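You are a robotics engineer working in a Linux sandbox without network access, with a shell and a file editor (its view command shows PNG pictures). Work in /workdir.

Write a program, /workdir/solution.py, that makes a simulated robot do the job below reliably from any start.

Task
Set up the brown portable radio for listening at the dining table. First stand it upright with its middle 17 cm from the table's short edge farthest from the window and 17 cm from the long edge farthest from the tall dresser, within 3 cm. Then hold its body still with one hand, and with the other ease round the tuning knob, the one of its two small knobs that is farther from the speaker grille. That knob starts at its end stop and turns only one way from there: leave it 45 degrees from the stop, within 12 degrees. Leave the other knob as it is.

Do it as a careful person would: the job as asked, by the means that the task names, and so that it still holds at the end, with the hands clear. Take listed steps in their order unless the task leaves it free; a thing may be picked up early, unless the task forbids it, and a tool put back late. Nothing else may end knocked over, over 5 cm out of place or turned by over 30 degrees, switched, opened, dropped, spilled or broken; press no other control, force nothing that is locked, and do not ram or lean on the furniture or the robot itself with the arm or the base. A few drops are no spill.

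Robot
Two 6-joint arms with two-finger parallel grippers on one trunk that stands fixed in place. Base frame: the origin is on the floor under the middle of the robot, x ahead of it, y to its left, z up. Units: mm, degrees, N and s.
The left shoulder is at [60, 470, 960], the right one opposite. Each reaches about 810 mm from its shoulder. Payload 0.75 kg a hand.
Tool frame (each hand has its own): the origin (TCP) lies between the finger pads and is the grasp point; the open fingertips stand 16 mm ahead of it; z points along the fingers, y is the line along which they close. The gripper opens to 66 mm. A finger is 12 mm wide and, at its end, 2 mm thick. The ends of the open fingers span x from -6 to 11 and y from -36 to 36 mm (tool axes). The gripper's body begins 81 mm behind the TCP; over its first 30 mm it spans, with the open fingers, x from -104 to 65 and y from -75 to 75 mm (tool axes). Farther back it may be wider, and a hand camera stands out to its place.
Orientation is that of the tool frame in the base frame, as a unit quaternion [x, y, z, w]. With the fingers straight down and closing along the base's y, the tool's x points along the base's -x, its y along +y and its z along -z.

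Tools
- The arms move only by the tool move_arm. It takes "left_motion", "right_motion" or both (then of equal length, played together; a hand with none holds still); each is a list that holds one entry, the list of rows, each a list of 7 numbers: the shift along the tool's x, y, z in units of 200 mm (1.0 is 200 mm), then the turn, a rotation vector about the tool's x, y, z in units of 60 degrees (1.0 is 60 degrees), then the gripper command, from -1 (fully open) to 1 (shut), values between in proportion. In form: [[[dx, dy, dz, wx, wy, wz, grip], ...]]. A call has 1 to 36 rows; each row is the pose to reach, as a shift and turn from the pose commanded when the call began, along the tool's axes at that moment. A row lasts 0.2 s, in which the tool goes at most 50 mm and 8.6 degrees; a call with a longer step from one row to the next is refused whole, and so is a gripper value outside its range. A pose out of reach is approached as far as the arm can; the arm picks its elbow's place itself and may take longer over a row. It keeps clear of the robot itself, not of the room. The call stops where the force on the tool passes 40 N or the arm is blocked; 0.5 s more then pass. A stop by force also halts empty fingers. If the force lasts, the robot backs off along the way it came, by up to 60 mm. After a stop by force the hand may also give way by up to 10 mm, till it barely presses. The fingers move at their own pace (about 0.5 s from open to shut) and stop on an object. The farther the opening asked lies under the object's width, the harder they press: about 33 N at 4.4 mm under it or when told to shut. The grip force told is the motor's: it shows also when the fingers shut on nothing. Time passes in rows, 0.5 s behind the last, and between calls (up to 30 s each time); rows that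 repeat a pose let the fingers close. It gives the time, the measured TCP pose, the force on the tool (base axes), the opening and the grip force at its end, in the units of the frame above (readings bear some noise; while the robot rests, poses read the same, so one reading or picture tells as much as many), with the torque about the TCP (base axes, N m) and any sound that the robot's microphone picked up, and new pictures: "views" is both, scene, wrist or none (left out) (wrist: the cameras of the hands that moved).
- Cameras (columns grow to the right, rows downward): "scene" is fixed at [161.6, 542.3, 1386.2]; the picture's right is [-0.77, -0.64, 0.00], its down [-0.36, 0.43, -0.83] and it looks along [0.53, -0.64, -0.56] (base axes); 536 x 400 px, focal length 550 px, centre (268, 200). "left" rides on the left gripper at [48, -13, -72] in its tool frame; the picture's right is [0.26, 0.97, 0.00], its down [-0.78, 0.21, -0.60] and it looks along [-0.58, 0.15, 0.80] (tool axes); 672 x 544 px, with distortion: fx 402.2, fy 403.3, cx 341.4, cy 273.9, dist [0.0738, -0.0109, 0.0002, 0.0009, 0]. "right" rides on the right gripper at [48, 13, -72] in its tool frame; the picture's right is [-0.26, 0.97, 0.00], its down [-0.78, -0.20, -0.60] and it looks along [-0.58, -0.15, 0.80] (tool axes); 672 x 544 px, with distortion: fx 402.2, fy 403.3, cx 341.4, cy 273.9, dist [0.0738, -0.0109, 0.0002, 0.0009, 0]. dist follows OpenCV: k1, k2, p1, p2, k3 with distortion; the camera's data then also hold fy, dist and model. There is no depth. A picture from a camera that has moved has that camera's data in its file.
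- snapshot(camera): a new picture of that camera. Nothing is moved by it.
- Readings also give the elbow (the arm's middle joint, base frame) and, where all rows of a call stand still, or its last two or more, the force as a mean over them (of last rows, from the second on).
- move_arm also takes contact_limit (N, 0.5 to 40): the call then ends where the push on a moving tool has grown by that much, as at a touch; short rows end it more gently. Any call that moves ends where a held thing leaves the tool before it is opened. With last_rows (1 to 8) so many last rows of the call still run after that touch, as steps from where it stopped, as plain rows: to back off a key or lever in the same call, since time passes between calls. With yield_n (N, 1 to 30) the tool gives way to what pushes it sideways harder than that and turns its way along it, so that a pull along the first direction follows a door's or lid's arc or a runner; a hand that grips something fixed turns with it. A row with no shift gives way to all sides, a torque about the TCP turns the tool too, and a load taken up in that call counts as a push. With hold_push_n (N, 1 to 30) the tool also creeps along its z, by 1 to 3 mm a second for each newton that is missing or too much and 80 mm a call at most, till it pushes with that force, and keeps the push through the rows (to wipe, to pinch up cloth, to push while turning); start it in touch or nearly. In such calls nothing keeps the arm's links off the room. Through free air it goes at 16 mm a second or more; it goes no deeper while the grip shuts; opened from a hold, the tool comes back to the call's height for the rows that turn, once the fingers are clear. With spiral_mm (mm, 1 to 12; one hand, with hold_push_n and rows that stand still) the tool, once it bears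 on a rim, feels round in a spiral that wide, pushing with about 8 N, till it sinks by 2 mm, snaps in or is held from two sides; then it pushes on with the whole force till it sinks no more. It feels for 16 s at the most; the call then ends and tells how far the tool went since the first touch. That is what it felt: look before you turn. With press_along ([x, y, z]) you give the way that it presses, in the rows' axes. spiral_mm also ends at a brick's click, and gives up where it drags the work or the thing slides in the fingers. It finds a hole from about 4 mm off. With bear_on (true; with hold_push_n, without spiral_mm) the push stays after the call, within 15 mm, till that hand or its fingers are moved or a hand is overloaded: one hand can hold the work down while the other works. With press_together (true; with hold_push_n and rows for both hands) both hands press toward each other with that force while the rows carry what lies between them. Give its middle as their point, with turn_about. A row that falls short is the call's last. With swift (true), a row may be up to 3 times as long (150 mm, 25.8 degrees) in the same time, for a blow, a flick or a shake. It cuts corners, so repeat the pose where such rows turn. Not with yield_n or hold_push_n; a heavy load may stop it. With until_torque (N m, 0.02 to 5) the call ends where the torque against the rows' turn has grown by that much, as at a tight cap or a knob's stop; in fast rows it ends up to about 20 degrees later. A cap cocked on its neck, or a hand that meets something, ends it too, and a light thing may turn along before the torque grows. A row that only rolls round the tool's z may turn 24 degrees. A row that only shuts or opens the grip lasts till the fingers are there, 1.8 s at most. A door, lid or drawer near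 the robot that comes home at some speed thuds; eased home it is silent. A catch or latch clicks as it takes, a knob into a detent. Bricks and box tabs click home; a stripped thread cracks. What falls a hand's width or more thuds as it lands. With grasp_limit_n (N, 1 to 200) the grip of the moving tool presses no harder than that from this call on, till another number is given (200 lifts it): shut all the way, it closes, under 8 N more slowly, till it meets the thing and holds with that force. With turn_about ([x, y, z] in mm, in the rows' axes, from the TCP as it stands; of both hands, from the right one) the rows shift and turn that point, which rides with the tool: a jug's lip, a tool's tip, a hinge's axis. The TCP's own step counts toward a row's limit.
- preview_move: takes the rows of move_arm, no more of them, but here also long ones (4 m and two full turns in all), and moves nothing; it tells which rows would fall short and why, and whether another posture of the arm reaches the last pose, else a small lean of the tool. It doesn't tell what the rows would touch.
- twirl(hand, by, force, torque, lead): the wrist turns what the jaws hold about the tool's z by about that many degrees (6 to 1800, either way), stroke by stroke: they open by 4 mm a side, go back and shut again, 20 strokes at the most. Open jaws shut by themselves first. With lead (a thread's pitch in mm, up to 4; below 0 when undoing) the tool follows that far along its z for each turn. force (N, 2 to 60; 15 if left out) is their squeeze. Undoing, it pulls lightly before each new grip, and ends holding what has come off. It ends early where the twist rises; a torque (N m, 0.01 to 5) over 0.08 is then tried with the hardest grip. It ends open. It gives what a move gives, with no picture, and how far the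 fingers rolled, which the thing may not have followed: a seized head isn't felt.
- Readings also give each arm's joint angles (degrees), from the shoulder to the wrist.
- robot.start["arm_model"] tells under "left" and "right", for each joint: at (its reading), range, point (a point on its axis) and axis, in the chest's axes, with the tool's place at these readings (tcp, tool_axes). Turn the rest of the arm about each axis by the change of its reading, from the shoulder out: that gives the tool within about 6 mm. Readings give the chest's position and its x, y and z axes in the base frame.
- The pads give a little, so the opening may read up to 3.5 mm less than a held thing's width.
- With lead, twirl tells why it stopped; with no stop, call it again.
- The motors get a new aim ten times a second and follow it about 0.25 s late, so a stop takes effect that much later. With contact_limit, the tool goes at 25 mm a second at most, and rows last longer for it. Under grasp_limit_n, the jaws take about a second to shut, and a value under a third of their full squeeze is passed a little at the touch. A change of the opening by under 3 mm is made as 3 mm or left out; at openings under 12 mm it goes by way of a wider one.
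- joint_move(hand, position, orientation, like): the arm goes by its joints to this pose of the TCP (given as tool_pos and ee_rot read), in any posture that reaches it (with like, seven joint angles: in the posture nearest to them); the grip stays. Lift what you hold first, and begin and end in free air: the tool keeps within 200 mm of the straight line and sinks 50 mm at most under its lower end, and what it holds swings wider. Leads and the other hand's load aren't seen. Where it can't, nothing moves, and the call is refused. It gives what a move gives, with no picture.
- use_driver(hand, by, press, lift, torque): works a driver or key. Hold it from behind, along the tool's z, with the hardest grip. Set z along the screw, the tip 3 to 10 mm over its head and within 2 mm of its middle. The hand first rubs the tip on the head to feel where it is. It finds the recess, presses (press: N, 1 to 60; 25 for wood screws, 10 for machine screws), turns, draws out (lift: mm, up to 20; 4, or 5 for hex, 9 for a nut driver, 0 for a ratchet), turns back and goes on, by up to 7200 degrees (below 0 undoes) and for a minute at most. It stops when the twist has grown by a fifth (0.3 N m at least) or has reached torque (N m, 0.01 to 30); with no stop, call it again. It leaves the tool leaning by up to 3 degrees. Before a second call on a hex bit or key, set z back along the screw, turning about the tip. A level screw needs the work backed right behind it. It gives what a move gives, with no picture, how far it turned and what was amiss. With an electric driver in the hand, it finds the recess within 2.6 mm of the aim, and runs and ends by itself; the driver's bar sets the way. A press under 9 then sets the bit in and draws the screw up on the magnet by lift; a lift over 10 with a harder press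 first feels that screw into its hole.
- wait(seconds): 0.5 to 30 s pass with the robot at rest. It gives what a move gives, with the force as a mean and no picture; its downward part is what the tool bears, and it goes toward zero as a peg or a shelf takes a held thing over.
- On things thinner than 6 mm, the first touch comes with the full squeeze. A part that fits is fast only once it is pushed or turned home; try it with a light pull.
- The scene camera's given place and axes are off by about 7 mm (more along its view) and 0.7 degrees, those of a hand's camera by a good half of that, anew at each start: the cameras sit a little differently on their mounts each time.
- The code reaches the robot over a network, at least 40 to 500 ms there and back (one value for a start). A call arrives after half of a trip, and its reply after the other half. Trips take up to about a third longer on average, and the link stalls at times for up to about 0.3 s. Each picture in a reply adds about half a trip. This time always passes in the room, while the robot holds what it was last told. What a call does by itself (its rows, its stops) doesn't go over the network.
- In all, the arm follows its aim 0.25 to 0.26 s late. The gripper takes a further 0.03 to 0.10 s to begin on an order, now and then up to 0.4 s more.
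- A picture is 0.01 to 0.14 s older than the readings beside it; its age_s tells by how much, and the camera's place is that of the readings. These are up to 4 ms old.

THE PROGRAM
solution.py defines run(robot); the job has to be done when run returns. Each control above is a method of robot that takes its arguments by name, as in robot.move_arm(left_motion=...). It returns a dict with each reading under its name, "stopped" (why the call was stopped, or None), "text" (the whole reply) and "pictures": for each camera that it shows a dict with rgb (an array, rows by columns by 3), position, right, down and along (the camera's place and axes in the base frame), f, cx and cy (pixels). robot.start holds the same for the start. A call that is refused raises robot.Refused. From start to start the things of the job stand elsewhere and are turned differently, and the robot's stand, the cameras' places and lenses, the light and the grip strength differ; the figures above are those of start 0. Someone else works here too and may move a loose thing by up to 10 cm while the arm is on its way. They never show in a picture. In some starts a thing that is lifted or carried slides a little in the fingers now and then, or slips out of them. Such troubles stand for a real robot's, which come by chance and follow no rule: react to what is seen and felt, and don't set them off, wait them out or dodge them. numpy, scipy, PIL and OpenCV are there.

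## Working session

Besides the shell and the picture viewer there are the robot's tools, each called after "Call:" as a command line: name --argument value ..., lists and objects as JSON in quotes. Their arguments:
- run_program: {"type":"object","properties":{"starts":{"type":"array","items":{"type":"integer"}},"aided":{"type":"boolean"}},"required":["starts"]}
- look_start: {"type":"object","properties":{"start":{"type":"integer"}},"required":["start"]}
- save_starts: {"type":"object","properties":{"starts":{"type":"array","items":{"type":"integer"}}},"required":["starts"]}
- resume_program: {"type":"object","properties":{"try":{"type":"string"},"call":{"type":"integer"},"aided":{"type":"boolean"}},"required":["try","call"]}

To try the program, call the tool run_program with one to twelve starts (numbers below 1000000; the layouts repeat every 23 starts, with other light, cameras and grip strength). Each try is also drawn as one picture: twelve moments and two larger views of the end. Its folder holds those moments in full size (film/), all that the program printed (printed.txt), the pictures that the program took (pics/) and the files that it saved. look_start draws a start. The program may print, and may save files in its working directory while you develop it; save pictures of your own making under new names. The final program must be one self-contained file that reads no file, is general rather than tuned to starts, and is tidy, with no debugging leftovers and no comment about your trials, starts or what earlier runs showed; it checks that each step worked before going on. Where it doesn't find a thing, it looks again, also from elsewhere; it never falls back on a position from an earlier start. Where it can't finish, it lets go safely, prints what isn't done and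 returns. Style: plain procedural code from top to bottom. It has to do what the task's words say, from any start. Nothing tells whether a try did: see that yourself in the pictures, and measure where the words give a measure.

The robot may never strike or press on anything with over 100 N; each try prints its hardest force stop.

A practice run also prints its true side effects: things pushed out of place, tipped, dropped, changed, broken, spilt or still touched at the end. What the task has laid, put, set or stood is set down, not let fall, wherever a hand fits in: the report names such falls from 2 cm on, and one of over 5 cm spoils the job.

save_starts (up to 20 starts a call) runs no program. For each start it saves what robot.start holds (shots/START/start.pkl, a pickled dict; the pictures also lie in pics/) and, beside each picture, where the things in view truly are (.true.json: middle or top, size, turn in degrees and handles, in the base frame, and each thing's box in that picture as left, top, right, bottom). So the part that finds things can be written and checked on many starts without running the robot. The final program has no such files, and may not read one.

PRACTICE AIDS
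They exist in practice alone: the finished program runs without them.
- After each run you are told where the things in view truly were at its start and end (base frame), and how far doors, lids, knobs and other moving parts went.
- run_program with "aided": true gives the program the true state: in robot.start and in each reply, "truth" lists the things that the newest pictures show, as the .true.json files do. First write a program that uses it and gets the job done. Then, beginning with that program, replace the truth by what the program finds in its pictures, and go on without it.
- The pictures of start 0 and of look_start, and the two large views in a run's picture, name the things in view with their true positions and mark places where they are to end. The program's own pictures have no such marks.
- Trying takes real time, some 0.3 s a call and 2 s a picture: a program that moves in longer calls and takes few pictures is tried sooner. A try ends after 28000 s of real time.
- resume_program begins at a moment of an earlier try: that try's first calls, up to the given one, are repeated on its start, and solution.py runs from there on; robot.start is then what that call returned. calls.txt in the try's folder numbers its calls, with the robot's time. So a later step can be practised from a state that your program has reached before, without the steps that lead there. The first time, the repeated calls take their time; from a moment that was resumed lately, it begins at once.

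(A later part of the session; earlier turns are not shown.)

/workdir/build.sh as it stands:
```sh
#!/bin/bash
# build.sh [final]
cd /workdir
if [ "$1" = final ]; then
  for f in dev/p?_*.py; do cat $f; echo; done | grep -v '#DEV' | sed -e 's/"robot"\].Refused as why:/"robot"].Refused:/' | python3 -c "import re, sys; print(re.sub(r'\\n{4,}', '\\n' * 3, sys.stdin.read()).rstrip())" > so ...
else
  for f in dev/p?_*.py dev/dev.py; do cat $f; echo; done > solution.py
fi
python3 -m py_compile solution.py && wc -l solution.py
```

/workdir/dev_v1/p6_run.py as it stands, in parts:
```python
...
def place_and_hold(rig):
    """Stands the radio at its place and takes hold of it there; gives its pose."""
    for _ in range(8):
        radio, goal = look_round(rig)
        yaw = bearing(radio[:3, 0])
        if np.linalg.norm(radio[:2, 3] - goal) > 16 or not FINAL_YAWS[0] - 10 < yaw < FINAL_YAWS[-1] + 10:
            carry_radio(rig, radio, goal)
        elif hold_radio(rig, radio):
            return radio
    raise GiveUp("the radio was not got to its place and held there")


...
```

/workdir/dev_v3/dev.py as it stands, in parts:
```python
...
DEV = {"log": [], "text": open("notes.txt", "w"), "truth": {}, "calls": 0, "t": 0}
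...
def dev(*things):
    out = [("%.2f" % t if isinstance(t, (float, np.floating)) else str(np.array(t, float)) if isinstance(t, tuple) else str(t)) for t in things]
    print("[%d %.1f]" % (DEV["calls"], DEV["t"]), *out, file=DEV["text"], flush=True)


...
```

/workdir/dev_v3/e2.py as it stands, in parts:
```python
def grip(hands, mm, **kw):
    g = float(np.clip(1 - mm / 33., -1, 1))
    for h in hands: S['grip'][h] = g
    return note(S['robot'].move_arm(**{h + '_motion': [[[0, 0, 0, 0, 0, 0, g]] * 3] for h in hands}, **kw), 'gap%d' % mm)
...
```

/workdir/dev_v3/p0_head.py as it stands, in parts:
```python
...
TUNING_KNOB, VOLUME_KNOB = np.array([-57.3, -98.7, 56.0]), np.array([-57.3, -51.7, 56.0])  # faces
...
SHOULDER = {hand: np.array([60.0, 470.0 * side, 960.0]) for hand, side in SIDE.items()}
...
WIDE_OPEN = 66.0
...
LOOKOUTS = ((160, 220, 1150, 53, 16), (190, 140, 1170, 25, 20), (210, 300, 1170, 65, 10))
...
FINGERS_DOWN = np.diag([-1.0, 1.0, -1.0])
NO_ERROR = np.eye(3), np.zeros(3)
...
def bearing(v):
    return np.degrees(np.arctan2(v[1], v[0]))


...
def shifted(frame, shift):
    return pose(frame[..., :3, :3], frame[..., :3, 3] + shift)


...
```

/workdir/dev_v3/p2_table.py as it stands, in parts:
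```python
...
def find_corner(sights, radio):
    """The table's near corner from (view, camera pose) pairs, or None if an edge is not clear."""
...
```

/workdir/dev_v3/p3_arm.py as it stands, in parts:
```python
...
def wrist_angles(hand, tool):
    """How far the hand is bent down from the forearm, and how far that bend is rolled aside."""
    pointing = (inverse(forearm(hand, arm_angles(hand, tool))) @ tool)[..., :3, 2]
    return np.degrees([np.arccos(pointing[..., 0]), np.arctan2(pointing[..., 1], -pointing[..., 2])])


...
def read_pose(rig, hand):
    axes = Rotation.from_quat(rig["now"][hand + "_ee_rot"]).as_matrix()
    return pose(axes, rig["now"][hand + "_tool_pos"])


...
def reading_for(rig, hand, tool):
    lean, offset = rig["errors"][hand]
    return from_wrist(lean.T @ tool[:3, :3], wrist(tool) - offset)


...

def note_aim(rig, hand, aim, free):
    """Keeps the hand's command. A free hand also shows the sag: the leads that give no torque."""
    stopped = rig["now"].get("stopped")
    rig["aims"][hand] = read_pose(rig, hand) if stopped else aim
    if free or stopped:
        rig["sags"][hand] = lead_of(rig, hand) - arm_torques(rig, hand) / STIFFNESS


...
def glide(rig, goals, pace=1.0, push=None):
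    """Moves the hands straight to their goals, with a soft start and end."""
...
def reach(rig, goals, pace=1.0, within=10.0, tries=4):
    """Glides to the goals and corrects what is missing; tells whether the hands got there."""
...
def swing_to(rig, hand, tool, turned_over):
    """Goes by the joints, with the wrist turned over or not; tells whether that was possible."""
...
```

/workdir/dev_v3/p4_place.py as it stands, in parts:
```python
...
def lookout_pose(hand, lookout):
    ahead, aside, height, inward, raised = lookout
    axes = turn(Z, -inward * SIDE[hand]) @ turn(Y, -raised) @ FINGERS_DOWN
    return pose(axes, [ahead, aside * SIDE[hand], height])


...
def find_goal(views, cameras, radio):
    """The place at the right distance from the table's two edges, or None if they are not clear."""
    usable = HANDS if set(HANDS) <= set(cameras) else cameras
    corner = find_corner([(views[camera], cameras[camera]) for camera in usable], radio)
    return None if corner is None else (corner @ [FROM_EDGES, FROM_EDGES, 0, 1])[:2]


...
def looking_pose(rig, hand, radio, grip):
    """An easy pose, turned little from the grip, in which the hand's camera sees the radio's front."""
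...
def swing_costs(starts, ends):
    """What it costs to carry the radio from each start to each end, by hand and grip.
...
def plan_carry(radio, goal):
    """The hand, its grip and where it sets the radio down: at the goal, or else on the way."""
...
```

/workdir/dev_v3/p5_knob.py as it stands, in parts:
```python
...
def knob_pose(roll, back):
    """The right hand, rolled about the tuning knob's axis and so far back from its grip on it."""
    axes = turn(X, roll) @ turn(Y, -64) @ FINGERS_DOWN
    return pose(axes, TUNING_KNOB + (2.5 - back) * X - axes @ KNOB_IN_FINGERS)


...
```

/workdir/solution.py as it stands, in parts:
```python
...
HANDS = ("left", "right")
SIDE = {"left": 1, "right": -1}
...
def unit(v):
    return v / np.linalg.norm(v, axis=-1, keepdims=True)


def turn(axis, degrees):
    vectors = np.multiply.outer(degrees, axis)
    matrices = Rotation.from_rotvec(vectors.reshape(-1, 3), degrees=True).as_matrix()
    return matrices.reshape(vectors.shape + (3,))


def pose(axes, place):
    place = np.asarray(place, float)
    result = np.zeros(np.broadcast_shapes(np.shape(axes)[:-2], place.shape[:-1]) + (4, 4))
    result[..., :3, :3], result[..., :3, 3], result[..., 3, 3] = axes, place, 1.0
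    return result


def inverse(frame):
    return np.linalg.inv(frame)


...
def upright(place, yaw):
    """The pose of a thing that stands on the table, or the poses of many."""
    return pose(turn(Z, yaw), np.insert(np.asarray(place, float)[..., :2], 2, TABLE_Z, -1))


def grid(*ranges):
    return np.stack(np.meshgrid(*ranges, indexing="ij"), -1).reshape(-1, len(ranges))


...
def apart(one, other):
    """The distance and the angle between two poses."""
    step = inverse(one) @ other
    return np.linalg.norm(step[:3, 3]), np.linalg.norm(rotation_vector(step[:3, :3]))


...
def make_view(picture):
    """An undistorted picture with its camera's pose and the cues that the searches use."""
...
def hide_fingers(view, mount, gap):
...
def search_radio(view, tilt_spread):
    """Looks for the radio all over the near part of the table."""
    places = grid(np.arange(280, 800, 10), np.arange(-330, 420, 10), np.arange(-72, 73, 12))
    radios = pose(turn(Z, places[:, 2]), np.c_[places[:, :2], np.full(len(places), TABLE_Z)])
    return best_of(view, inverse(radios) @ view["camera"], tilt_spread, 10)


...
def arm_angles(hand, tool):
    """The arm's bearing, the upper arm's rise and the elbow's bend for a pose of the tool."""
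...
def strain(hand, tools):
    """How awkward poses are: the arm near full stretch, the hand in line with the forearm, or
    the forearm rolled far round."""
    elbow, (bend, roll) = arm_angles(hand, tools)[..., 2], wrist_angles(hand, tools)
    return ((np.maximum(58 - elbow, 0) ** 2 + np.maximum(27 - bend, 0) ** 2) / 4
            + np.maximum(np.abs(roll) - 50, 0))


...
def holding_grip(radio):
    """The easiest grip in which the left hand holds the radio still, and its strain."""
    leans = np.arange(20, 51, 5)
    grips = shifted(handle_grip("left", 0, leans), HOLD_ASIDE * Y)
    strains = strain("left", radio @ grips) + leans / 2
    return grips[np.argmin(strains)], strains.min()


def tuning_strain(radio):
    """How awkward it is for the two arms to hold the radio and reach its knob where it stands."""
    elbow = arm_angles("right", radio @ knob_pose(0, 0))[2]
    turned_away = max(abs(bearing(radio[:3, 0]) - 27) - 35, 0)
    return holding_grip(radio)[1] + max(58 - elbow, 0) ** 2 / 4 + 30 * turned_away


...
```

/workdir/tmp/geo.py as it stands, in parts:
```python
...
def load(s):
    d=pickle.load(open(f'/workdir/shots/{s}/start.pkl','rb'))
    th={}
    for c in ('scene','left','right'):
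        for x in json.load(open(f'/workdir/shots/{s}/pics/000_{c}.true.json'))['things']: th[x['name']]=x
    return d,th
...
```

```bash
cd /workdir && sed -n 85,205p dev/p3_arm.py && sed -n 1,125p dev/p4_place.py && cat dev/p5_knob.py dev/p6_run.py
```

```text
    rig["aims"][hand] = read_pose(rig, hand) if stopped else aim
    if free or stopped:
        rig["sags"][hand] = lead_of(rig, hand) - arm_torques(rig, hand) / STIFFNESS


def moving_leads(rig, hand, tool):
    """The leads that overcome each joint's friction near that pose, upward and downward."""
    stretch = np.linalg.norm((wrist(tool) - SHOULDER[hand])[:2])
    upward, downward = rig["sags"][hand] + FRICTION * [1, 0.3 + stretch / 750, 1] / STIFFNESS
    return np.array([np.maximum(upward, lead_of(rig, hand)), np.minimum(downward, lead_of(rig, hand))])


def send(rig, aims, moving_freely=False, **options):
    """Commands each hand through its list of poses; tells why the call was stopped, if it was."""
    for hand, path in aims.items():
        steps = inverse(rig["aims"][hand]) @ np.array(path)
        grip = np.full(len(steps), 1 - 2 * rig["opening"][hand] / WIDE_OPEN)
        rows = np.c_[steps[:, :3, 3] / 200, rotation_vector(steps[:, :3, :3]) / 60, grip]
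        options[hand + "_motion"] = [rows.round(6).tolist()]
    rig["now"] = rig["robot"].move_arm(**options)
    for hand, path in aims.items():
        note_aim(rig, hand, path[-1], moving_freely and rig["opening"][hand] >= HANDLE_OPENING)
    return rig["now"]["stopped"]


def play(rig, paths, push=None, **options):
    """Runs the hands through true poses; tells why the call was stopped, if it was.

    Friction holds a joint until its command leads it far enough, so each joint is led the way
    that it has to go. Where a hand bears on something, push changes its leads instead.
    """
    aims = {}
    for hand, path in paths.items():
        tools = np.array([read_pose(rig, hand)] * 3 + [reading_for(rig, hand, tool) for tool in path])
        angles, leads, way = arm_angles(hand, tools), [lead_of(rig, hand)], np.zeros(3)
        for row in range(1, len(tools)):
            if push is None:
                ahead = angles[min(row + 4, len(tools) - 1)] - angles[row - 1]
                way = np.where(np.abs(ahead) > 0.15, np.sign(ahead), way)
                change = np.select([way > 0, way < 0], moving_leads(rig, hand, tools[row]) - leads[-1])
            else:
                change = np.divide(push, len(tools) - 1)
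            leads.append(leads[-1] + np.clip(change, -1.1, 1.1))
        forearms, on_forearm = forearm(hand, angles + leads), inverse(forearm(hand, angles)) @ tools
        twist = inverse(forearms[0]) @ rig["aims"][hand] @ inverse(on_forearm[0])
        aims[hand] = (forearms @ twist @ on_forearm)[1:]
    return send(rig, aims, push is None, **options)


def glide(rig, goals, pace=1.0, push=None):
    """Moves the hands straight to their goals, with a soft start and end."""
    starts = {hand: true_pose(rig, hand) for hand in goals}
    rows = max(np.max(np.divide(apart(starts[hand], goals[hand]), (21, 4))) for hand in goals)
    shares = np.linspace(0, 1, max(int(np.ceil(rows / pace)), 2) + 1)[1:]
    shares -= np.sin(2 * np.pi * shares) / (4 * np.pi)
    for part in np.array_split(shares, len(shares) // 34 + 1):
        paths = {hand: [between(starts[hand], goals[hand], share) for share in part] for hand in goals}
        stopped = play(rig, paths, push)
        if stopped:
            return stopped
    return None


def reach(rig, goals, pace=1.0, within=10.0, tries=4):
    """Glides to the goals and corrects what is missing; tells whether the hands got there."""
    for _ in range(tries):
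        if glide(rig, goals, pace):
            return False
        if all(apart(true_pose(rig, hand), goal)[0] < within for hand, goal in goals.items()):
            return True
    return all(apart(true_pose(rig, hand), goal)[0] < within + 4 for hand, goal in goals.items())


def hoist(rig, hand, target, torque=HOLDING_TORQUE):
    """Moves a loaded hand like a crane: the shoulder only holds, and the elbow sets the height."""
    angles, wanted = arm_angles(hand, read_pose(rig, hand)), reading_for(rig, hand, target)
    height = wrist(wanted)[2] - SHOULDER[hand][2] - UPPER_ARM * np.sin(np.radians(angles[1]))
    angles[0] = arm_angles(hand, wanted)[0]
    angles[2] = angles[1] - np.degrees(np.arcsin(np.clip(height / FOREARM, -1, 1)))
    push = np.clip(0.8 * (torque - arm_torques(rig, hand)[1]) / STIFFNESS[1], -2, 2)
    target = shifted(target, forearm(hand, angles)[:3, 3] - wrist(wanted))
    return glide(rig, {hand: target}, 0.3, [0, push, 0])


def bear(rig, hand, torques):
    """Leans on what the hand touches with these torques; tells whether they were reached."""
    for tries_left in range(6, -1, -1):
        push = rig["sags"][hand] + torques / STIFFNESS - lead_of(rig, hand)
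        if np.abs(push).max() < 0.3 or not tries_left:
            return np.abs(push).max() < 1
        play(rig, {hand: [true_pose(rig, hand)] * 2}, np.clip(push, -1.5, 1.5))


def set_opening(rig, hand, opening):
    """Opens or shuts the fingers and gives the gap that they come to."""
    rig["opening"][hand] = opening
    send(rig, {hand: [rig["aims"][hand]] * 2})
    dev_move(rig, {hand: [true_pose(rig, hand)]})  #DEV
    return rig["now"][hand + "_finger_gap"]


def swing_to(rig, hand, tool, turned_over):
    """Goes by the joints, with the wrist turned over or not; tells whether that was possible."""
    reading = reading_for(rig, hand, tool)
    (swing, rise, elbow), (bend, roll) = arm_angles(hand, reading), wrist_angles(hand, reading)
    if turned_over:
        bend, roll = -bend, roll % 360 - 180
    like = np.array([-SIDE[hand] * swing, 90 - rise, 0, elbow, roll, bend, -roll]).tolist()
    dev("like", np.array(like))  #DEV
    orientation = Rotation.from_matrix(reading[:3, :3]).as_quat()
    try:
        rig["now"] = rig["robot"].joint_move(hand=hand, position=reading[:3, 3].tolist(),
                                             orientation=orientation.tolist(), like=like)
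    except rig["robot"].Refused as why:
        dev("refused", why)  #DEV
        return False
    note_aim(rig, hand, reading, free=True)
    dev_move(rig, {hand: [tool]})  #DEV
    return not rig["now"]["stopped"]



# ---------------------------------------------------------------- surveying the table

def lookout_pose(hand, lookout):
    ahead, aside, height, inward, raised = lookout
    axes = turn(Z, -inward * SIDE[hand]) @ turn(Y, -raised) @ FINGERS_DOWN
    return pose(axes, [ahead, aside * SIDE[hand], height])


def locate(views, fits):
    """The radio's pose that best agrees with where the cameras are, or None if they disagree."""
    def misses(guess):
        result = []
        for camera, fit in fits.items():
            seen, given = upright(guess, guess[2]) @ fit["camera"], views[camera]["camera"]
            place_spread, turn_spread = (14, 1) if camera == "scene" else (9, 3)
            result += [*(seen - given)[:2, 3] / place_spread,
                       rotation_vector(seen[:3, :3] @ given[:3, :3].T)[2] / turn_spread]
        return result

    first = level(next(iter(fits.values()))["radio"])
    best = least_squares(misses, [*first[:2, 3], bearing(first[:3, 0])])
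    dev("locate", best.fun)  #DEV
    return upright(best.x, best.x[2]) if np.abs(best.fun).max() < 4 else None


def find_goal(views, cameras, radio):
    """The place at the right distance from the table's two edges, or None if they are not clear."""
    usable = HANDS if set(HANDS) <= set(cameras) else cameras
    corner = find_corner([(views[camera], cameras[camera]) for camera in usable], radio)
    return None if corner is None else (corner @ [FROM_EDGES, FROM_EDGES, 0, 1])[:2]


def look_round(rig, last_goal):
    """Finds the radio and where it is to stand, from one pair of lookouts after the other.

    The table stays put, so the goal has to agree with the last look, which also serves if the
    table's edges show from no lookout.
    """
    rig["errors"], rig["opening"] = dict.fromkeys(HANDS, NO_ERROR), dict.fromkeys(HANDS, WIDE_OPEN)
    for number, lookout in enumerate(2 * LOOKOUTS):
        glide(rig, {hand: lookout_pose(hand, lookout) for hand in HANDS})
        views = {camera: take_view(rig, camera, far=True) for camera in ("scene",) + HANDS}
        fits = {camera: search_radio(view, 1.0 if camera == "scene" else 3.5)
                for camera, view in views.items()}
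        for camera in fits: dev_fit("search", camera, views[camera], fits[camera], np.eye(4))  #DEV
        fits = {camera: fit for camera, fit in fits.items() if fit["sure"]}
        radio = locate(views, fits) if any(hand in fits for hand in HANDS) else None
        if radio is None:
            continue
        rig["watchers"] = {camera: radio @ fit["camera"] for camera, fit in fits.items()}
        goal = find_goal(views, rig["watchers"], radio)
        if last_goal is not None and (goal is None or np.linalg.norm(goal - last_goal) > 50):
            dev("goal refused", goal)  #DEV
            goal = last_goal if number >= len(LOOKOUTS) else None
        if goal is not None:
            for hand in set(HANDS) & set(fits):
                place_hand(rig, hand, views[hand], fits[hand], radio)
            dev("survey", radio[:2, 3], bearing(radio[:3, 0]), "goal", goal, "off", radio[:2, 3] - goal)  #DEV
            return radio, goal
    raise GiveUp("the radio and the table's corner were not both found")


def watch(rig, busy, radio):
    """The radio's pose as a camera that has stood still sees it, or None if none sees it.

    One picture tells distances poorly, so the radio is taken to be at its expected height.
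    """
    for camera in sorted(set(rig["watchers"]) - {busy}):
        view = take_view(rig, camera)
        view["camera"] = rig["watchers"][camera]
        fit = refind_radio(view, radio)
        if not fit["sure"]:
            fit = search_radio(view, 1.0)
        dev_fit("watch", camera, view, fit, radio)  #DEV
        if fit["sure"]:
            seen, expected = middle(fit["radio"]), middle(radio)
            ray = seen - view["camera"][:3, 3]
            return shifted(fit["radio"], ray * (expected[2] - seen[2]) / ray[2])
    return None


def has_moved(rig, busy, radio):
    seen = watch(rig, busy, radio)
    return seen is not None and np.any(np.greater(apart(level(seen), radio), (9, 5)))


def hangs_askew(rig, busy, radio):
    seen = watch(rig, busy, radio)
    return seen is not None and seen[2, 2] < np.cos(np.radians(8))


# ---------------------------------------------------------------- taking the radio by its handle

def handle_grip(hand, forward, sideways):
    """The tool's pose on the middle of the handle, leaning in from the front and from the side.

    Slanted fingers bear nearer their tips, so they keep back a little for the radio to hang level.
    """
    side = SIDE[hand]
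    axes = turn(Y, -forward) @ turn(X, -sideways * side) @ turn(Z, -90 * side) @ FINGERS_DOWN
    on_handle = HANDLE_Z * Z + np.multiply.outer(KEEP_BACK[hand] * sideways * side, Y)
    return pose(axes, on_handle - axes @ HANDLE_IN_FINGERS)


def looking_pose(rig, hand, radio, grip):
    """An easy pose, turned little from the grip, in which the hand's camera sees the radio's front."""
    mount, choices = rig["mounts"][hand]["mount"], []
    ray = grip[:3, :3] @ mount[:3, :3] @ unit(np.array([0, -0.25, 1]))
    for aside in range(5, 61, 5):
        eye = turn(Z, -aside * SIDE[hand]) @ [-230, 0, 340]
        wanted = unit([-43, -10, 100] - eye)
        axes = turn(unit(np.cross(ray, wanted)), np.degrees(np.arccos(ray @ wanted))) @ grip[:3, :3]
        tool = radio @ pose(axes, eye - axes @ mount[:3, 3])
        choices.append((strain(hand, tool) + abs(aside - 35), aside, tool))
    dev("looking", min(choices)[:2])  #DEV
    return min(choices)[2]


def reach_handle(rig, hand, radio, grip):
    """Takes a close look at the radio and brings the open fingers round its handle.

    Gives False, with the hand clear of it, if the radio is no longer where it was.
    """
    if not reach(rig, {hand: looking_pose(rig, hand, radio, grip)}, within=25):

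# ---------------------------------------------------------------- holding the radio

def holding_grip(radio):
    """The easiest grip in which the left hand holds the radio still, and its strain."""
    leans = np.arange(20, 51, 5)
    grips = shifted(handle_grip("left", 0, leans), HOLD_ASIDE * Y)
    strains = strain("left", radio @ grips) + leans / 2
    return grips[np.argmin(strains)], strains.min()


def tuning_strain(radio):
    """How awkward it is for the two arms to hold the radio and reach its knob where it stands."""
    elbow = arm_angles("right", radio @ knob_pose(0, 0))[2]
    turned_away = max(abs(bearing(radio[:3, 0]) - 27) - 35, 0)
    return holding_grip(radio)[1] + max(58 - elbow, 0) ** 2 / 4 + 30 * turned_away


def hold_radio(rig, radio):
    """The left hand grips the handle and presses its fingertips on the body; tells if it does."""
    grip = holding_grip(radio)[0]
    if not reach_handle(rig, "left", radio, grip):
        return False
    set_opening(rig, "left", 17.0)
    pressing = radio @ ahead_of(grip, (HOLD_Z - grip[2, 3]) / grip[2, 2])
    glide(rig, {"left": pressing}, 0.2)
    presses = bear(rig, "left", PRESSING_TORQUES)
    set_opening(rig, "left", 0.0)
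    dev_look(rig, "scene")  #DEV
    dev("hold", true_pose(rig, "left")[:3, 3] - pressing[:3, 3], presses)  #DEV
    if presses and holds_handle(rig, "left") and apart(true_pose(rig, "left"), pressing)[0] < 14:
        return True
    let_go(rig, "left")
    return False


# ---------------------------------------------------------------- turning the knob

def knob_pose(roll, back):
    """The right hand, rolled about the tuning knob's axis and so far back from its grip on it."""
    axes = turn(X, roll) @ turn(Y, -64) @ FINGERS_DOWN
    return pose(axes, TUNING_KNOB + (2.5 - back) * X - axes @ KNOB_IN_FINGERS)


def pointer_angle(view, fit):
    """How far clockwise from upright the tuning knob's white mark stands, or None if it is unclear."""
    lines = grid(np.arange(-180, 180, 1.0), np.arange(-0.8, 0.81, 0.2))
    marks = grid([-0.4], [-2.4, -0.6, 0.6, 2.4], np.linspace(5.3, 10.8, 8))
    points = carry_points(pose(turn(X, lines[:, 0]), TUNING_KNOB), marks + lines[:, 1, None, None] * Y)
    pixels = project(view, fit["camera"], points.reshape(-1, 3)).reshape(len(lines), -1, 2)
    light = sample(view["light"].mean(2), pixels).reshape(len(lines), 4, -1)
    ridge = (light[:, 1:3].min(1) - light[:, ::3].max(1)).mean(1)
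    best = ridge > 0.93 * ridge.max()
    dev("pointer", ridge.max(), lines[np.argmax(ridge)])  #DEV
    if ridge.max() < 0.3:
        return None
    return np.degrees(np.angle(np.exp(1j * np.radians(lines[best, 0])).sum()))


def read_knob(rig, radio):
    """Looks at the tuning knob from a little way off and gives its mark's angle, or None."""
    for back in (65, 85, 50):
        reach(rig, {"right": radio @ knob_pose(0, back)}, 0.6, 6, 3)
        seen = sight_radio(rig, "right", radio)
        angle = pointer_angle(*seen) if seen else None
        if angle is not None:
            return angle
    return None


def come_before_knob(rig, radio):
    """Brings the right hand before the radio with its wrist turned over, which the knob needs."""
    for back, above in ((130, 220), (100, 200), (130, 110)):
        if swing_to(rig, "right", radio @ shifted(knob_pose(0, back), above * Z), True):
            break
    else:
        return False
    for back, above in ((130, 100), (130, 60), (100, 60)):
        if glide(rig, {"right": radio @ shifted(knob_pose(0, back), above * Z)}):
            break
        if sight_radio(rig, "right", radio, far=True):
            return True
    return False


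def twist_knob(rig, radio, by):
    """Pinches the tuning knob, eases it round by that much and lets it go; tells if it had it."""
    rig["opening"]["right"], pinched = KNOB_OPENING, False
    for back in (45, 30):
        reach(rig, {"right": radio @ knob_pose(-by / 2, back)}, 0.5, 2.5, 4)
        sight_radio(rig, "right", radio)
    if reach(rig, {"right": radio @ knob_pose(-by / 2, 0)}, 0.25, 2, 3):
        dev_look(rig, "right")  #DEV
        pinched = abs(set_opening(rig, "right", 0.0) - 2 * KNOB_RADIUS) < 6
        if pinched:
            axis = radio @ pose(np.eye(3), TUNING_KNOB)
            pinch = inverse(axis) @ true_pose(rig, "right")
            rolls = pose(turn(X, np.linspace(0, by, int(abs(by) / 2) + 2)[1:]), np.zeros(3))
            play(rig, {"right": axis @ rolls @ pinch}, until_torque=KNOB_TORQUE)
            dev_look(rig, "right", "scene")  #DEV
        set_opening(rig, "right", KNOB_OPENING)
    glide(rig, {"right": shifted(true_pose(rig, "right"), -35 * radio[:3, 0])}, 0.3)
    return pinched


def tune(rig, radio, knob):
    """Turns the tuning knob away from its stop; tells whether its mark shows the whole turn.

    knob keeps the mark's angle at the stop and the way that the knob turns. Clockwise is tried
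    first, and the other way if the knob does not give.
    """
    pinched = False
    for attempts_left in range(5, -1, -1):
        angle = read_knob(rig, radio)
        if angle is None:
            return False
        turned = (angle - knob.setdefault("stop", angle) + 180) % 360 - 180
        dev("turned", turned)  #DEV
        if pinched and abs(turned) < 5:
            knob["way"] = -knob["way"]
        missing = knob["way"] * KNOB_TURN - turned
        if abs(missing) < 5 or not attempts_left or not holds_handle(rig, "left"):
            return abs(missing) < 8
        pinched = twist_knob(rig, radio, np.clip(missing, -50, 50))


def leave_knob(rig, radio):
    """Takes the right hand back to its lookout, with its wrist as it was."""
    if rig["now"]["right_joint angles"][5] < 0:
        glide(rig, {"right": radio @ shifted(knob_pose(0, 130), 60 * Z)}, 0.6)
        glide(rig, {"right": radio @ shifted(knob_pose(0, 130), 220 * Z)})
        swing_to(rig, "right", lookout_pose("right", LOOKOUTS[0]), False)

# ---------------------------------------------------------------- the job

def do_job(rig, done):
    """Looks and does the next step, until the radio stands at its place with its knob turned."""
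    knob, goal = {"way": 1}, None
    for step in range(14):
        radio, goal = look_round(rig, goal)
        miss = np.linalg.norm(radio[:2, 3] - goal)
        done["placing"] = miss < (24 if done["tuning"] else 12 + step / 2)
        if all(done.values()):
            return miss
        if not done["placing"] or tuning_strain(radio) > 120:
            carry_radio(rig, radio, goal)
        elif hold_radio(rig, radio):
            done["tuning"] = come_before_knob(rig, radio) and tune(rig, radio, knob)
            leave_knob(rig, radio)
            let_go(rig, "left")
    raise GiveUp("too many attempts have failed")


def run(robot):
    rig, done = new_rig(robot), {"placing": False, "tuning": False}
    try:
        for hand in HANDS:
            take_view(rig, hand, far=True)
        tools = {hand: true_pose(rig, hand) for hand in HANDS}
        glide(rig, {hand: shifted(tool, [-60, 0, 1100 - tool[2, 3]]) for hand, tool in tools.items()})
        miss = do_job(rig, done)
        print("Done: the radio stands %.0f mm from its place, with its tuning knob turned." % miss)
    except (GiveUp, robot.Refused) as why:
        left_undone = [step + " the radio" for step in done if not done[step]] or ["the last check"]
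        print("Not done: %s, because %s" % (" and ".join(left_undone), why))
        for hand in ("right", "left"):
            if rig["opening"][hand] < HANDLE_OPENING:
                let_go(rig, hand)
```

```bash
cd /workdir && cat > tmp/lookp.py <<'EOF'
import sys, pickle; sys.path.insert(0,'/workdir')
import numpy as np, solution as S
from solution import *
np.set_printoptions(precision=0, suppress=True, linewidth=200)
s=pickle.load(open('shots/15/start.pkl','rb'))
mounts={}
for h in HANDS:
    v=make_view(s['pictures'][h]); tool=pose(Rotation.from_quat(s[h+'_ee_rot']).as_matrix(), s[h+'_tool_pos'])
    mounts[h]=inverse(tool)@v['camera']
def looking(hand, radio, grip):
    mount, choices = mounts[hand], []
    ray = grip[:3, :3] @ mount[:3, :3] @ unit(np.array([0, -0.25, 1]))
    for aside, away in grid(np.arange(5, 66, 5), [230, 280, 330]):
        eye = turn(Z, -aside * SIDE[hand]) @ [-away, 0, 340]
        wanted = unit([-43, -10, 100] - eye)
        axes = turn(unit(np.cross(ray, wanted)), np.degrees(np.arccos(ray @ wanted))) @ grip[:3, :3]
        tool = radio @ pose(axes, eye - axes @ mount[:3, 3])
        if wanted[0] > 0.2:
            choices.append((strain(hand, tool) + abs(aside - 35) + (away-230) / 4, aside, away, wanted[0], tool))
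    return min(choices, key=lambda c:c[0])
goals=[(488,106),(453,71),(453,0),(523,0),(488,35),(453,-71),(453,-141),(523,142),(464,-146),(430,-165),(545,165)]
for g in goals:
    out=[]
    for yaw in (-10,0,10,20,30,40,50,60):
        radio=upright(g,yaw)
        if tuning_strain(radio)>120: out.append('   --                  '); continue
        c=looking('left',radio,holding_grip(radio)[0])
        out.append('%3d a%2d d%3d f%.2f e%3d'%(*c[:4],arm_angles('left',c[4])[2]))
    print('%12s'%(g,), ' ; '.join(out))
radio=upright((453,-141),33); c=looking('left',radio,holding_grip(radio)[0]); print(c[4][:3,3], apart(c[4], radio@holding_grip(radio)[0]))
radio=upright((453,-141),45); c=looking('left',radio,holding_grip(radio)[0]); print(c[4][:3,3], apart(c[4], radio@holding_grip(radio)[0]))
EOF
python3 tmp/lookp.py; sed -n 1,40p tmp/surv5.py
```

```text
  (488, 106)   0 a35 d230 f0.46 e 90 ;   0 a35 d230 f0.46 e 88 ;   0 a35 d230 f0.46 e 83 ;   0 a35 d230 f0.46 e 76 ;   0 a35 d230 f0.46 e 67 ;   2 a35 d230 f0.46 e 54 ;  10 a45 d230 f0.38 e 58 ;  20 a55 d230 f0.27 e 61
   (453, 71)   0 a35 d230 f0.46 e 89 ;   0 a35 d230 f0.46 e 86 ;   0 a35 d230 f0.46 e 80 ;   0 a35 d230 f0.46 e 72 ;   0 a35 d230 f0.46 e 61 ;   5 a40 d230 f0.42 e 56 ;  15 a50 d230 f0.33 e 60 ;  21 a55 d230 f0.27 e 55
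    (453, 0)   0 a35 d230 f0.46 e 75 ;   0 a35 d230 f0.46 e 71 ;   0 a35 d230 f0.46 e 63 ;   5 a40 d230 f0.42 e 59 ;  12 a45 d230 f0.38 e 54 ;  20 a55 d230 f0.27 e 57 ;  29 a60 d230 f0.22 e 53 ;  42 a65 d280 f0.21 e 58
    (523, 0)    --                   ;   0 a35 d230 f0.46 e 60 ;   5 a40 d230 f0.42 e 57 ;  12 a35 d280 f0.53 e 58 ;  20 a55 d230 f0.27 e 56 ;  29 a60 d230 f0.22 e 53 ;  37 a60 d280 f0.27 e 57 ;  51 a65 d280 f0.21 e 51
   (488, 35)   0 a35 d230 f0.46 e 77 ;   0 a35 d230 f0.46 e 74 ;   0 a35 d230 f0.46 e 68 ;   0 a35 d230 f0.46 e 58 ;   9 a40 d230 f0.42 e 53 ;  15 a50 d230 f0.33 e 56 ;  25 a60 d230 f0.22 e 59 ;  38 a60 d280 f0.27 e 56
  (453, -71)    --                   ;   6 a40 d230 f0.42 e 55 ;  12 a35 d280 f0.53 e 57 ;  22 a45 d280 f0.44 e 59 ;  31 a50 d280 f0.38 e 53 ;  37 a60 d280 f0.27 e 56 ;  54 a65 d280 f0.21 e 51 ; 149 a65 d330 f0.24 e 38
 (453, -141)    --                   ;    --                   ;  29 a50 d280 f0.38 e 55 ;  37 a60 d280 f0.27 e 57 ;  46 a65 d280 f0.21 e 53 ;  55 a65 d330 f0.24 e 56 ; 199 a65 d330 f0.24 e 33 ; 841 a35 d230 f0.46 e  0
  (523, 142)    --                   ;   0 a35 d230 f0.46 e 88 ;   0 a35 d230 f0.46 e 84 ;   0 a35 d230 f0.46 e 79 ;   0 a35 d230 f0.46 e 70 ;   0 a35 d230 f0.46 e 59 ;   7 a40 d230 f0.42 e 54 ;  15 a50 d230 f0.33 e 58
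 (464, -146)    --                   ;    --                   ;  31 a40 d330 f0.54 e 55 ;  40 a50 d330 f0.43 e 58 ;  50 a60 d330 f0.31 e 60 ;  58 a65 d330 f0.24 e 54 ; 249 a65 d330 f0.24 e 30 ;    --                  
 (430, -165)    --                   ;    --                   ;  34 a55 d280 f0.33 e 55 ;  42 a65 d280 f0.21 e 56 ;  50 a60 d330 f0.31 e 56 ;  74 a65 d330 f0.24 e 49 ; 464 a65 d330 f0.24 e 17 ;    --                  
  (545, 165)    --                   ;    --                   ;   0 a35 d230 f0.46 e 85 ;   0 a35 d230 f0.46 e 79 ;   0 a35 d230 f0.46 e 72 ;   0 a35 d230 f0.46 e 61 ;   5 a40 d230 f0.42 e 57 ;    --                  
[ 226.  -37. 1063.] (np.float64(242.6665978854041), np.float64(23.67307147185259))
[ 215.  -65. 1063.] (np.float64(240.45576386796725), np.float64(20.990150159790005))
import pickle,numpy as np
np.set_printoptions(precision=2,suppress=True,linewidth=200)
R=pickle.load(open('tmp/R.pkl','rb'))
for sub in ('slr','lr','sl','sr','l','r','s'):
    A=np.array([r[3:] for r in R if r[2]==sub]); g=(A[:,0]<25)&(A[:,1]>=15)
    print(sub,len(A),g.sum(),'min',A[g,1:4].min(0),'p5',np.percentile(A[g,1:4],5,0),'p50',np.percentile(A[g,1:4],50,0),'err',np.percentile(A[g,0],[50,90,100]))
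for r in R:
    if r[3]>18 and r[4]>=15: print(r[:3],np.array(r[3:]))
```

```bash
cd /workdir && sed -n 78,88p dev/p3_arm.py && python3 - <<'EOF'
def sub(path, old, new):
    s=open(path).read()
    assert s.count(old)==1, (path, old, s.count(old))
    open(path,'w').write(s.replace(old,new))

A='dev/p3_arm.py'
sub(A, '''def note_aim(rig, hand, aim, free):
''', '''def cut_short(rig):
    """Whether the last move ended early: by a stop, or where an arm could reach no farther."""
    return bool(rig["now"]["stopped"]) or "out of reach" in rig["now"]["text"]


def note_aim(rig, hand, aim, free):
''')
sub(A, '''    stopped = rig["now"].get("stopped")
    rig["aims"][hand] = read_pose(rig, hand) if stopped else aim
    if free or stopped:
''', '''    rig["aims"][hand] = read_pose(rig, hand) if cut_short(rig) else aim
    if free or cut_short(rig):
''')
sub(A, '''"""Commands each hand through its list of poses; tells why the call was stopped, if it was."""''',
       '''"""Commands each hand through its list of poses; tells whether the move was cut short."""''')
sub(A, '''    return rig["now"]["stopped"]


def play''', '''    return cut_short(rig)


def play''')
sub(A, '''"""Runs the hands through true poses; tells why the call was stopped, if it was.''',
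       '''"""Runs the hands through true poses; tells whether the move was cut short.''')
sub(A, '''    """Moves the hands straight to their goals, with a soft start and end."""''',
       '''    """Moves the hands straight to their goals, starting and ending softly; tells if cut short."""''')
sub(A, '''        stopped = play(rig, paths, push)
        if stopped:
            return stopped
    return None
''', '''        if play(rig, paths, push):
            return True
    return False
''')
sub(A, '''def swing_to(rig, hand, tool, turned_over):
    """Goes by the joints, with the wrist turned over or not; tells whether that was possible."""
    reading = reading_for(rig, hand, tool)
    (swing, rise, elbow), (bend, roll) = arm_angles(hand, reading), wrist_angles(hand, reading)
    if turned_over:
        bend, roll = -bend, roll % 360 - 180
    like = np.array([-SIDE[hand] * swing, 90 - rise, 0, elbow, roll, bend, -roll]).tolist()
''', '''def swing_to(rig, hand, tool, bend):
    """Goes by the joints, with the wrist bent down about that far; tells whether it got there."""
    reading = reading_for(rig, hand, tool)
    swing, rise, elbow = arm_angles(hand, reading)
    like = np.array([-SIDE[hand] * swing, 90 - rise, 0, elbow, 0, bend, 0]).tolist()
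''')
sub(A, '''    return not rig["now"]["stopped"]
''', '''    return not cut_short(rig)
''')

P='dev/p4_place.py'
sub(P, '''def find_goal(views, cameras, radio):
    """The place at the right distance from the table's two edges, or None if they are not clear."""
    usable = HANDS if set(HANDS) <= set(cameras) else cameras
    corner = find_corner([(views[camera], cameras[camera]) for camera in usable], radio)
''', '''def find_goal(sightings, radio):
    """The place at the right distance from the table's two edges, or None if they are not clear."""
    corner = find_corner([(view, radio @ fit["camera"]) for view, fit in sightings], radio)
''')
sub(P, '''    The table stays put, so the goal has to agree with the last look, which also serves if the
    table's edges show from no lookout.
    """
    rig["errors"], rig["opening"] = dict.fromkeys(HANDS, NO_ERROR), dict.fromkeys(HANDS, WIDE_OPEN)
''', '''    The table's edges may show from different lookouts. It stays put, so the goal has to agree
    with the last look, which also serves if they show from none.
    """
    rig["errors"], rig["opening"] = dict.fromkeys(HANDS, NO_ERROR), dict.fromkeys(HANDS, WIDE_OPEN)
    sightings = []
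''')
sub(P, '''        goal = find_goal(views, rig["watchers"], radio)
''', '''        usable = HANDS if set(HANDS) <= set(fits) else fits
        sightings = sightings[-4:] + [(views[camera], fits[camera]) for camera in usable]
        goal = find_goal(sightings, radio)
''')
sub(P, '''    for aside in range(5, 61, 5):
        eye = turn(Z, -aside * SIDE[hand]) @ [-230, 0, 340]
''', '''    for aside, farther in grid(np.arange(5, 66, 5), [0, 50, 100]):
        eye = turn(Z, -aside * SIDE[hand]) @ [-230 - farther, 0, 340]
''')
sub(P, '''        choices.append((strain(hand, tool) + abs(aside - 35), aside, tool))
    dev("looking", min(choices)[:2])  #DEV
    return min(choices)[2]
''', '''        if wanted[0] > 0.2:
            choices.append((strain(hand, tool) + abs(aside - 35) + farther / 4, aside, farther, tool))
    dev("looking", min(choices)[:3])  #DEV
    return min(choices)[-1]
''')
sub(P, '''    if not reach(rig, {hand: looking_pose(rig, hand, radio, grip)}, within=25):
        return False
''', '''    reach(rig, {hand: looking_pose(rig, hand, radio, grip)}, within=25)
''')

K='dev/p5_knob.py'
sub(K, '''    turned_away = max(abs(bearing(radio[:3, 0]) - 27) - 35, 0)
''', '''    yaw = bearing(radio[:3, 0])
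    turned_away = max(yaw - bearing(radio[:3, 3] - SHOULDER["left"]) - 98, -8 - yaw, 0)
''')
sub(K, '''def come_before_knob(rig, radio):
    """Brings the right hand before the radio with its wrist turned over, which the knob needs."""
    for back, above in ((130, 220), (100, 200), (130, 110)):
        if swing_to(rig, "right", radio @ shifted(knob_pose(0, back), above * Z), True):
            break
    else:
        return False
''', '''def above_knob(back, above):
    """The right hand held level before the radio, so that its wrist is well bent up."""
    return pose(turn(Y, -90) @ FINGERS_DOWN, TUNING_KNOB + [-back, 0, above])


def come_before_knob(rig, radio):
    """Brings the right hand before the radio with its wrist bent up; tells if it sees the radio."""
    places = ((100, 220), (70, 220), (130, 180))
    if not any(swing_to(rig, "right", radio @ above_knob(*place), -50) for place in places):
        return False
''')
sub(K, '''        glide(rig, {"right": radio @ shifted(knob_pose(0, 130), 220 * Z)})
        swing_to(rig, "right", lookout_pose("right", LOOKOUTS[0]), False)
''', '''        glide(rig, {"right": radio @ above_knob(100, 220)})
        swing_to(rig, "right", lookout_pose("right", LOOKOUTS[0]), 90)
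''')
EOF
./build.sh final && cat > tmp/plan15.py <<'EOF'
import sys; sys.path.insert(0,'/workdir'); sys.path.insert(0,'/workdir/tmp')
import numpy as np, solution as S, final_v1 as O
np.set_printoptions(precision=0, suppress=True, linewidth=200)
cases={0:((600,59),(488,106)),1:((523,-64),(453,71)),2:((600,-22),(453,71)),3:((477,183),(488,106)),4:((531,116),(453,71)),5:((520,-13),(453,71)),6:((455,110),(453,0)),7:((455,-18),(453,71)),8:((523,237),(488,106)),9:((456,-1),(523,0)),10:((600,216),(453,71)),11:((581,-3),(488,35)),12:((537,-1),(453,-71)),13:((544,23),(453,-70)),14:((521,199),(453,71)),15:((567,22),(453,-141)),16:((636,170),(488,106)),17:((523,28),(523,142)),18:((571,215),(488,106)),19:((384,69),(453,71)),20:((554,153),(488,106)),21:((503,191),(453,71)),22:((568,91),(453,71))}
for k,(r,g) in cases.items():
    for M in (O,S):
        radio=M.upright(r,0); out=[]
        for hop in range(4):
            hand,grip,end=M.plan_carry(radio,np.array(g,float))
            c=M.swing_costs(radio[None],end[None]).min()
            out.append('%s %s yaw %.0f cost %.0f'%(hand[0],end[:2,3],M.bearing(end[:3,0]),c)); radio=end
            if np.linalg.norm(end[:2,3]-g)<1: break
        print(k,M.__name__[:3],' | '.join(out), 'strain %.0f'%M.tuning_strain(radio))
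EOF
python3 tmp/plan15.py
```

```text
    levers = place - [SHOULDER[hand], SHOULDER[hand], rig["now"][hand + "_elbow"]]
    return (np.cross(force, levers) * [Z, across, -across]).sum(1) / 1000


def note_aim(rig, hand, aim, free):
    """Keeps the hand's command. A free hand also shows the sag: the leads that give no torque."""
    stopped = rig["now"].get("stopped")
    rig["aims"][hand] = read_pose(rig, hand) if stopped else aim
    if free or stopped:
        rig["sags"][hand] = lead_of(rig, hand) - arm_torques(rig, hand) / STIFFNESS

1110 solution.py
0 fin l [488. 106.] yaw 50 cost 44 strain 10
0 sol l [488. 106.] yaw 50 cost 44 strain 10
1 fin r [453.  71.] yaw 40 cost 38 strain 10
1 sol r [453.  71.] yaw 40 cost 38 strain 10
2 fin r [453.  71.] yaw 40 cost 61 strain 10
2 sol r [453.  71.] yaw 40 cost 61 strain 10
3 fin l [488. 106.] yaw 32 cost 19 strain 10
3 sol l [488. 106.] yaw 32 cost 19 strain 10
4 fin l [453.  71.] yaw 22 cost 23 strain 10
4 sol l [453.  71.] yaw 22 cost 23 strain 10
5 fin r [453.  71.] yaw 22 cost 35 strain 10
5 sol r [453.  71.] yaw 22 cost 35 strain 10
6 fin r [453.   0.] yaw 55 cost 90 strain 11
6 sol r [513. -40.] yaw 50 cost 59 | r [453.   0.] yaw 28 cost 19 strain 11
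7 fin l [453.  71.] yaw 35 cost 32 strain 10
7 sol l [453.  71.] yaw 35 cost 32 strain 10
8 fin l [488. 106.] yaw 22 cost 17 strain 10
8 sol l [488. 106.] yaw 22 cost 17 strain 10
9 fin r [523.   0.] yaw 30 cost 28 strain 18
9 sol r [523.   0.] yaw 30 cost 28 strain 18
10 fin l [453.  71.] yaw 20 cost 23 strain 10
10 sol l [453.  71.] yaw 20 cost 23 strain 10
11 fin r [488.  35.] yaw 38 cost 63 strain 10
11 sol r [488.  35.] yaw 38 cost 63 strain 10
12 fin l [453. -71.] yaw 7 cost 35 strain 22
12 sol l [453. -71.] yaw 7 cost 35 strain 22
13 fin l [453. -70.] yaw 10 cost 52 strain 21
13 sol l [453. -70.] yaw 10 cost 52 strain 21
14 fin l [453.  71.] yaw 28 cost 14 strain 10
14 sol l [453.  71.] yaw 28 cost 14 strain 10
15 fin l [513. -61.] yaw -20 cost 63 | r [ 453. -141.] yaw 30 cost 19 strain 29
15 sol l [513. -61.] yaw -20 cost 63 | r [ 453. -141.] yaw 30 cost 19 strain 29
16 fin l [488. 106.] yaw 25 cost 30 strain 10
16 sol l [488. 106.] yaw 25 cost 30 strain 10
17 fin l [523. 142.] yaw 42 cost 29 strain 10
17 sol l [523. 142.] yaw 42 cost 29 strain 10
18 fin l [488. 106.] yaw 22 cost 20 strain 10
18 sol l [488. 106.] yaw 22 cost 20 strain 10
19 fin r [453.  71.] yaw 22 cost 41 strain 10
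19 sol r [453.  71.] yaw 22 cost 41 strain 10
20 fin l [488. 106.] yaw 18 cost 20 strain 10
20 sol l [488. 106.] yaw 18 cost 20 strain 10
21 fin l [453.  71.] yaw 20 cost 13 strain 10
21 sol l [453.  71.] yaw 20 cost 13 strain 10
22 fin l [453.  71.] yaw 32 cost 27 strain 10
22 sol l [453.  71.] yaw 32 cost 27 strain 10
```

```bash
cd /workdir && sed -i 's/SHOULDER\["left"\]) - 98, -8 - yaw, 0)/SHOULDER["left"]) - 104, -8 - yaw, 0)/' dev/p5_knob.py && ./build.sh final && python3 tmp/plan15.py | awk '$1==6||$1==15||$1==0' && cat > tmp/pool.py <<'EOF'
import sys, pickle; sys.path.insert(0,'/workdir')
import numpy as np
from solution import *
np.set_printoptions(precision=1, suppress=True, linewidth=200)
L=pickle.load(open('runs/021_start245/log.pkl','rb'))
radio=upright((456,-130),35)
def sight(call):
    e=[e for e in L if e['call']==call and e['pictures']][0]
    cam=list(e['pictures'])[0]
    v=make_view(e['pictures'][cam]); 
    tool=pose(Rotation.from_quat(e['r'][cam+'_ee_rot']).as_matrix(), e['r'][cam+'_tool_pos'])
    m=[x['mount'] for x in L if x.get('mount') is not None and cam in x['pictures']][-1]
    v['camera']=tool@m; hide_fingers(v,m,66)
    f=search_radio(v,3.5); print(call,cam,f['sure'],f['edges'])
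    return v,f
S={c:sight(c) for c in (90,94,98,102,109,110,122)}
for cs in ([90],[90,94],[90,94,98],[90,98],[90,94,98,102],[109,110],[98,109],[90,122]):
    print(cs, find_goal([S[c] for c in cs], radio))
EOF
python3 tmp/pool.py
```

```text
1110 solution.py
0 fin l [488. 106.] yaw 50 cost 44 strain 10
0 sol l [488. 106.] yaw 50 cost 44 strain 10
6 fin r [453.   0.] yaw 55 cost 90 strain 11
6 sol r [513. -40.] yaw 50 cost 59 | r [453.   0.] yaw 28 cost 19 strain 11
15 fin l [513. -61.] yaw -20 cost 63 | r [ 453. -141.] yaw 30 cost 19 strain 29
15 sol l [513. -61.] yaw -20 cost 63 | r [ 453. -141.] yaw 30 cost 19 strain 29
90 right True 114
94 right True 110
98 right True 108
102 right True 113
109 left True 108
110 right True 117
122 right True 109
[90] None
[90, 94] None
[90, 94, 98] [ 455.7 -139.6]
[90, 98] [ 457.  -137.8]
[90, 94, 98, 102] [ 455.7 -139.2]
[109, 110] None
[98, 109] [ 456.6 -140.1]
[90, 122] [ 453.6 -141.1]
```

```bash
cd /workdir && ./build.sh
```

```text
1214 solution.py
```

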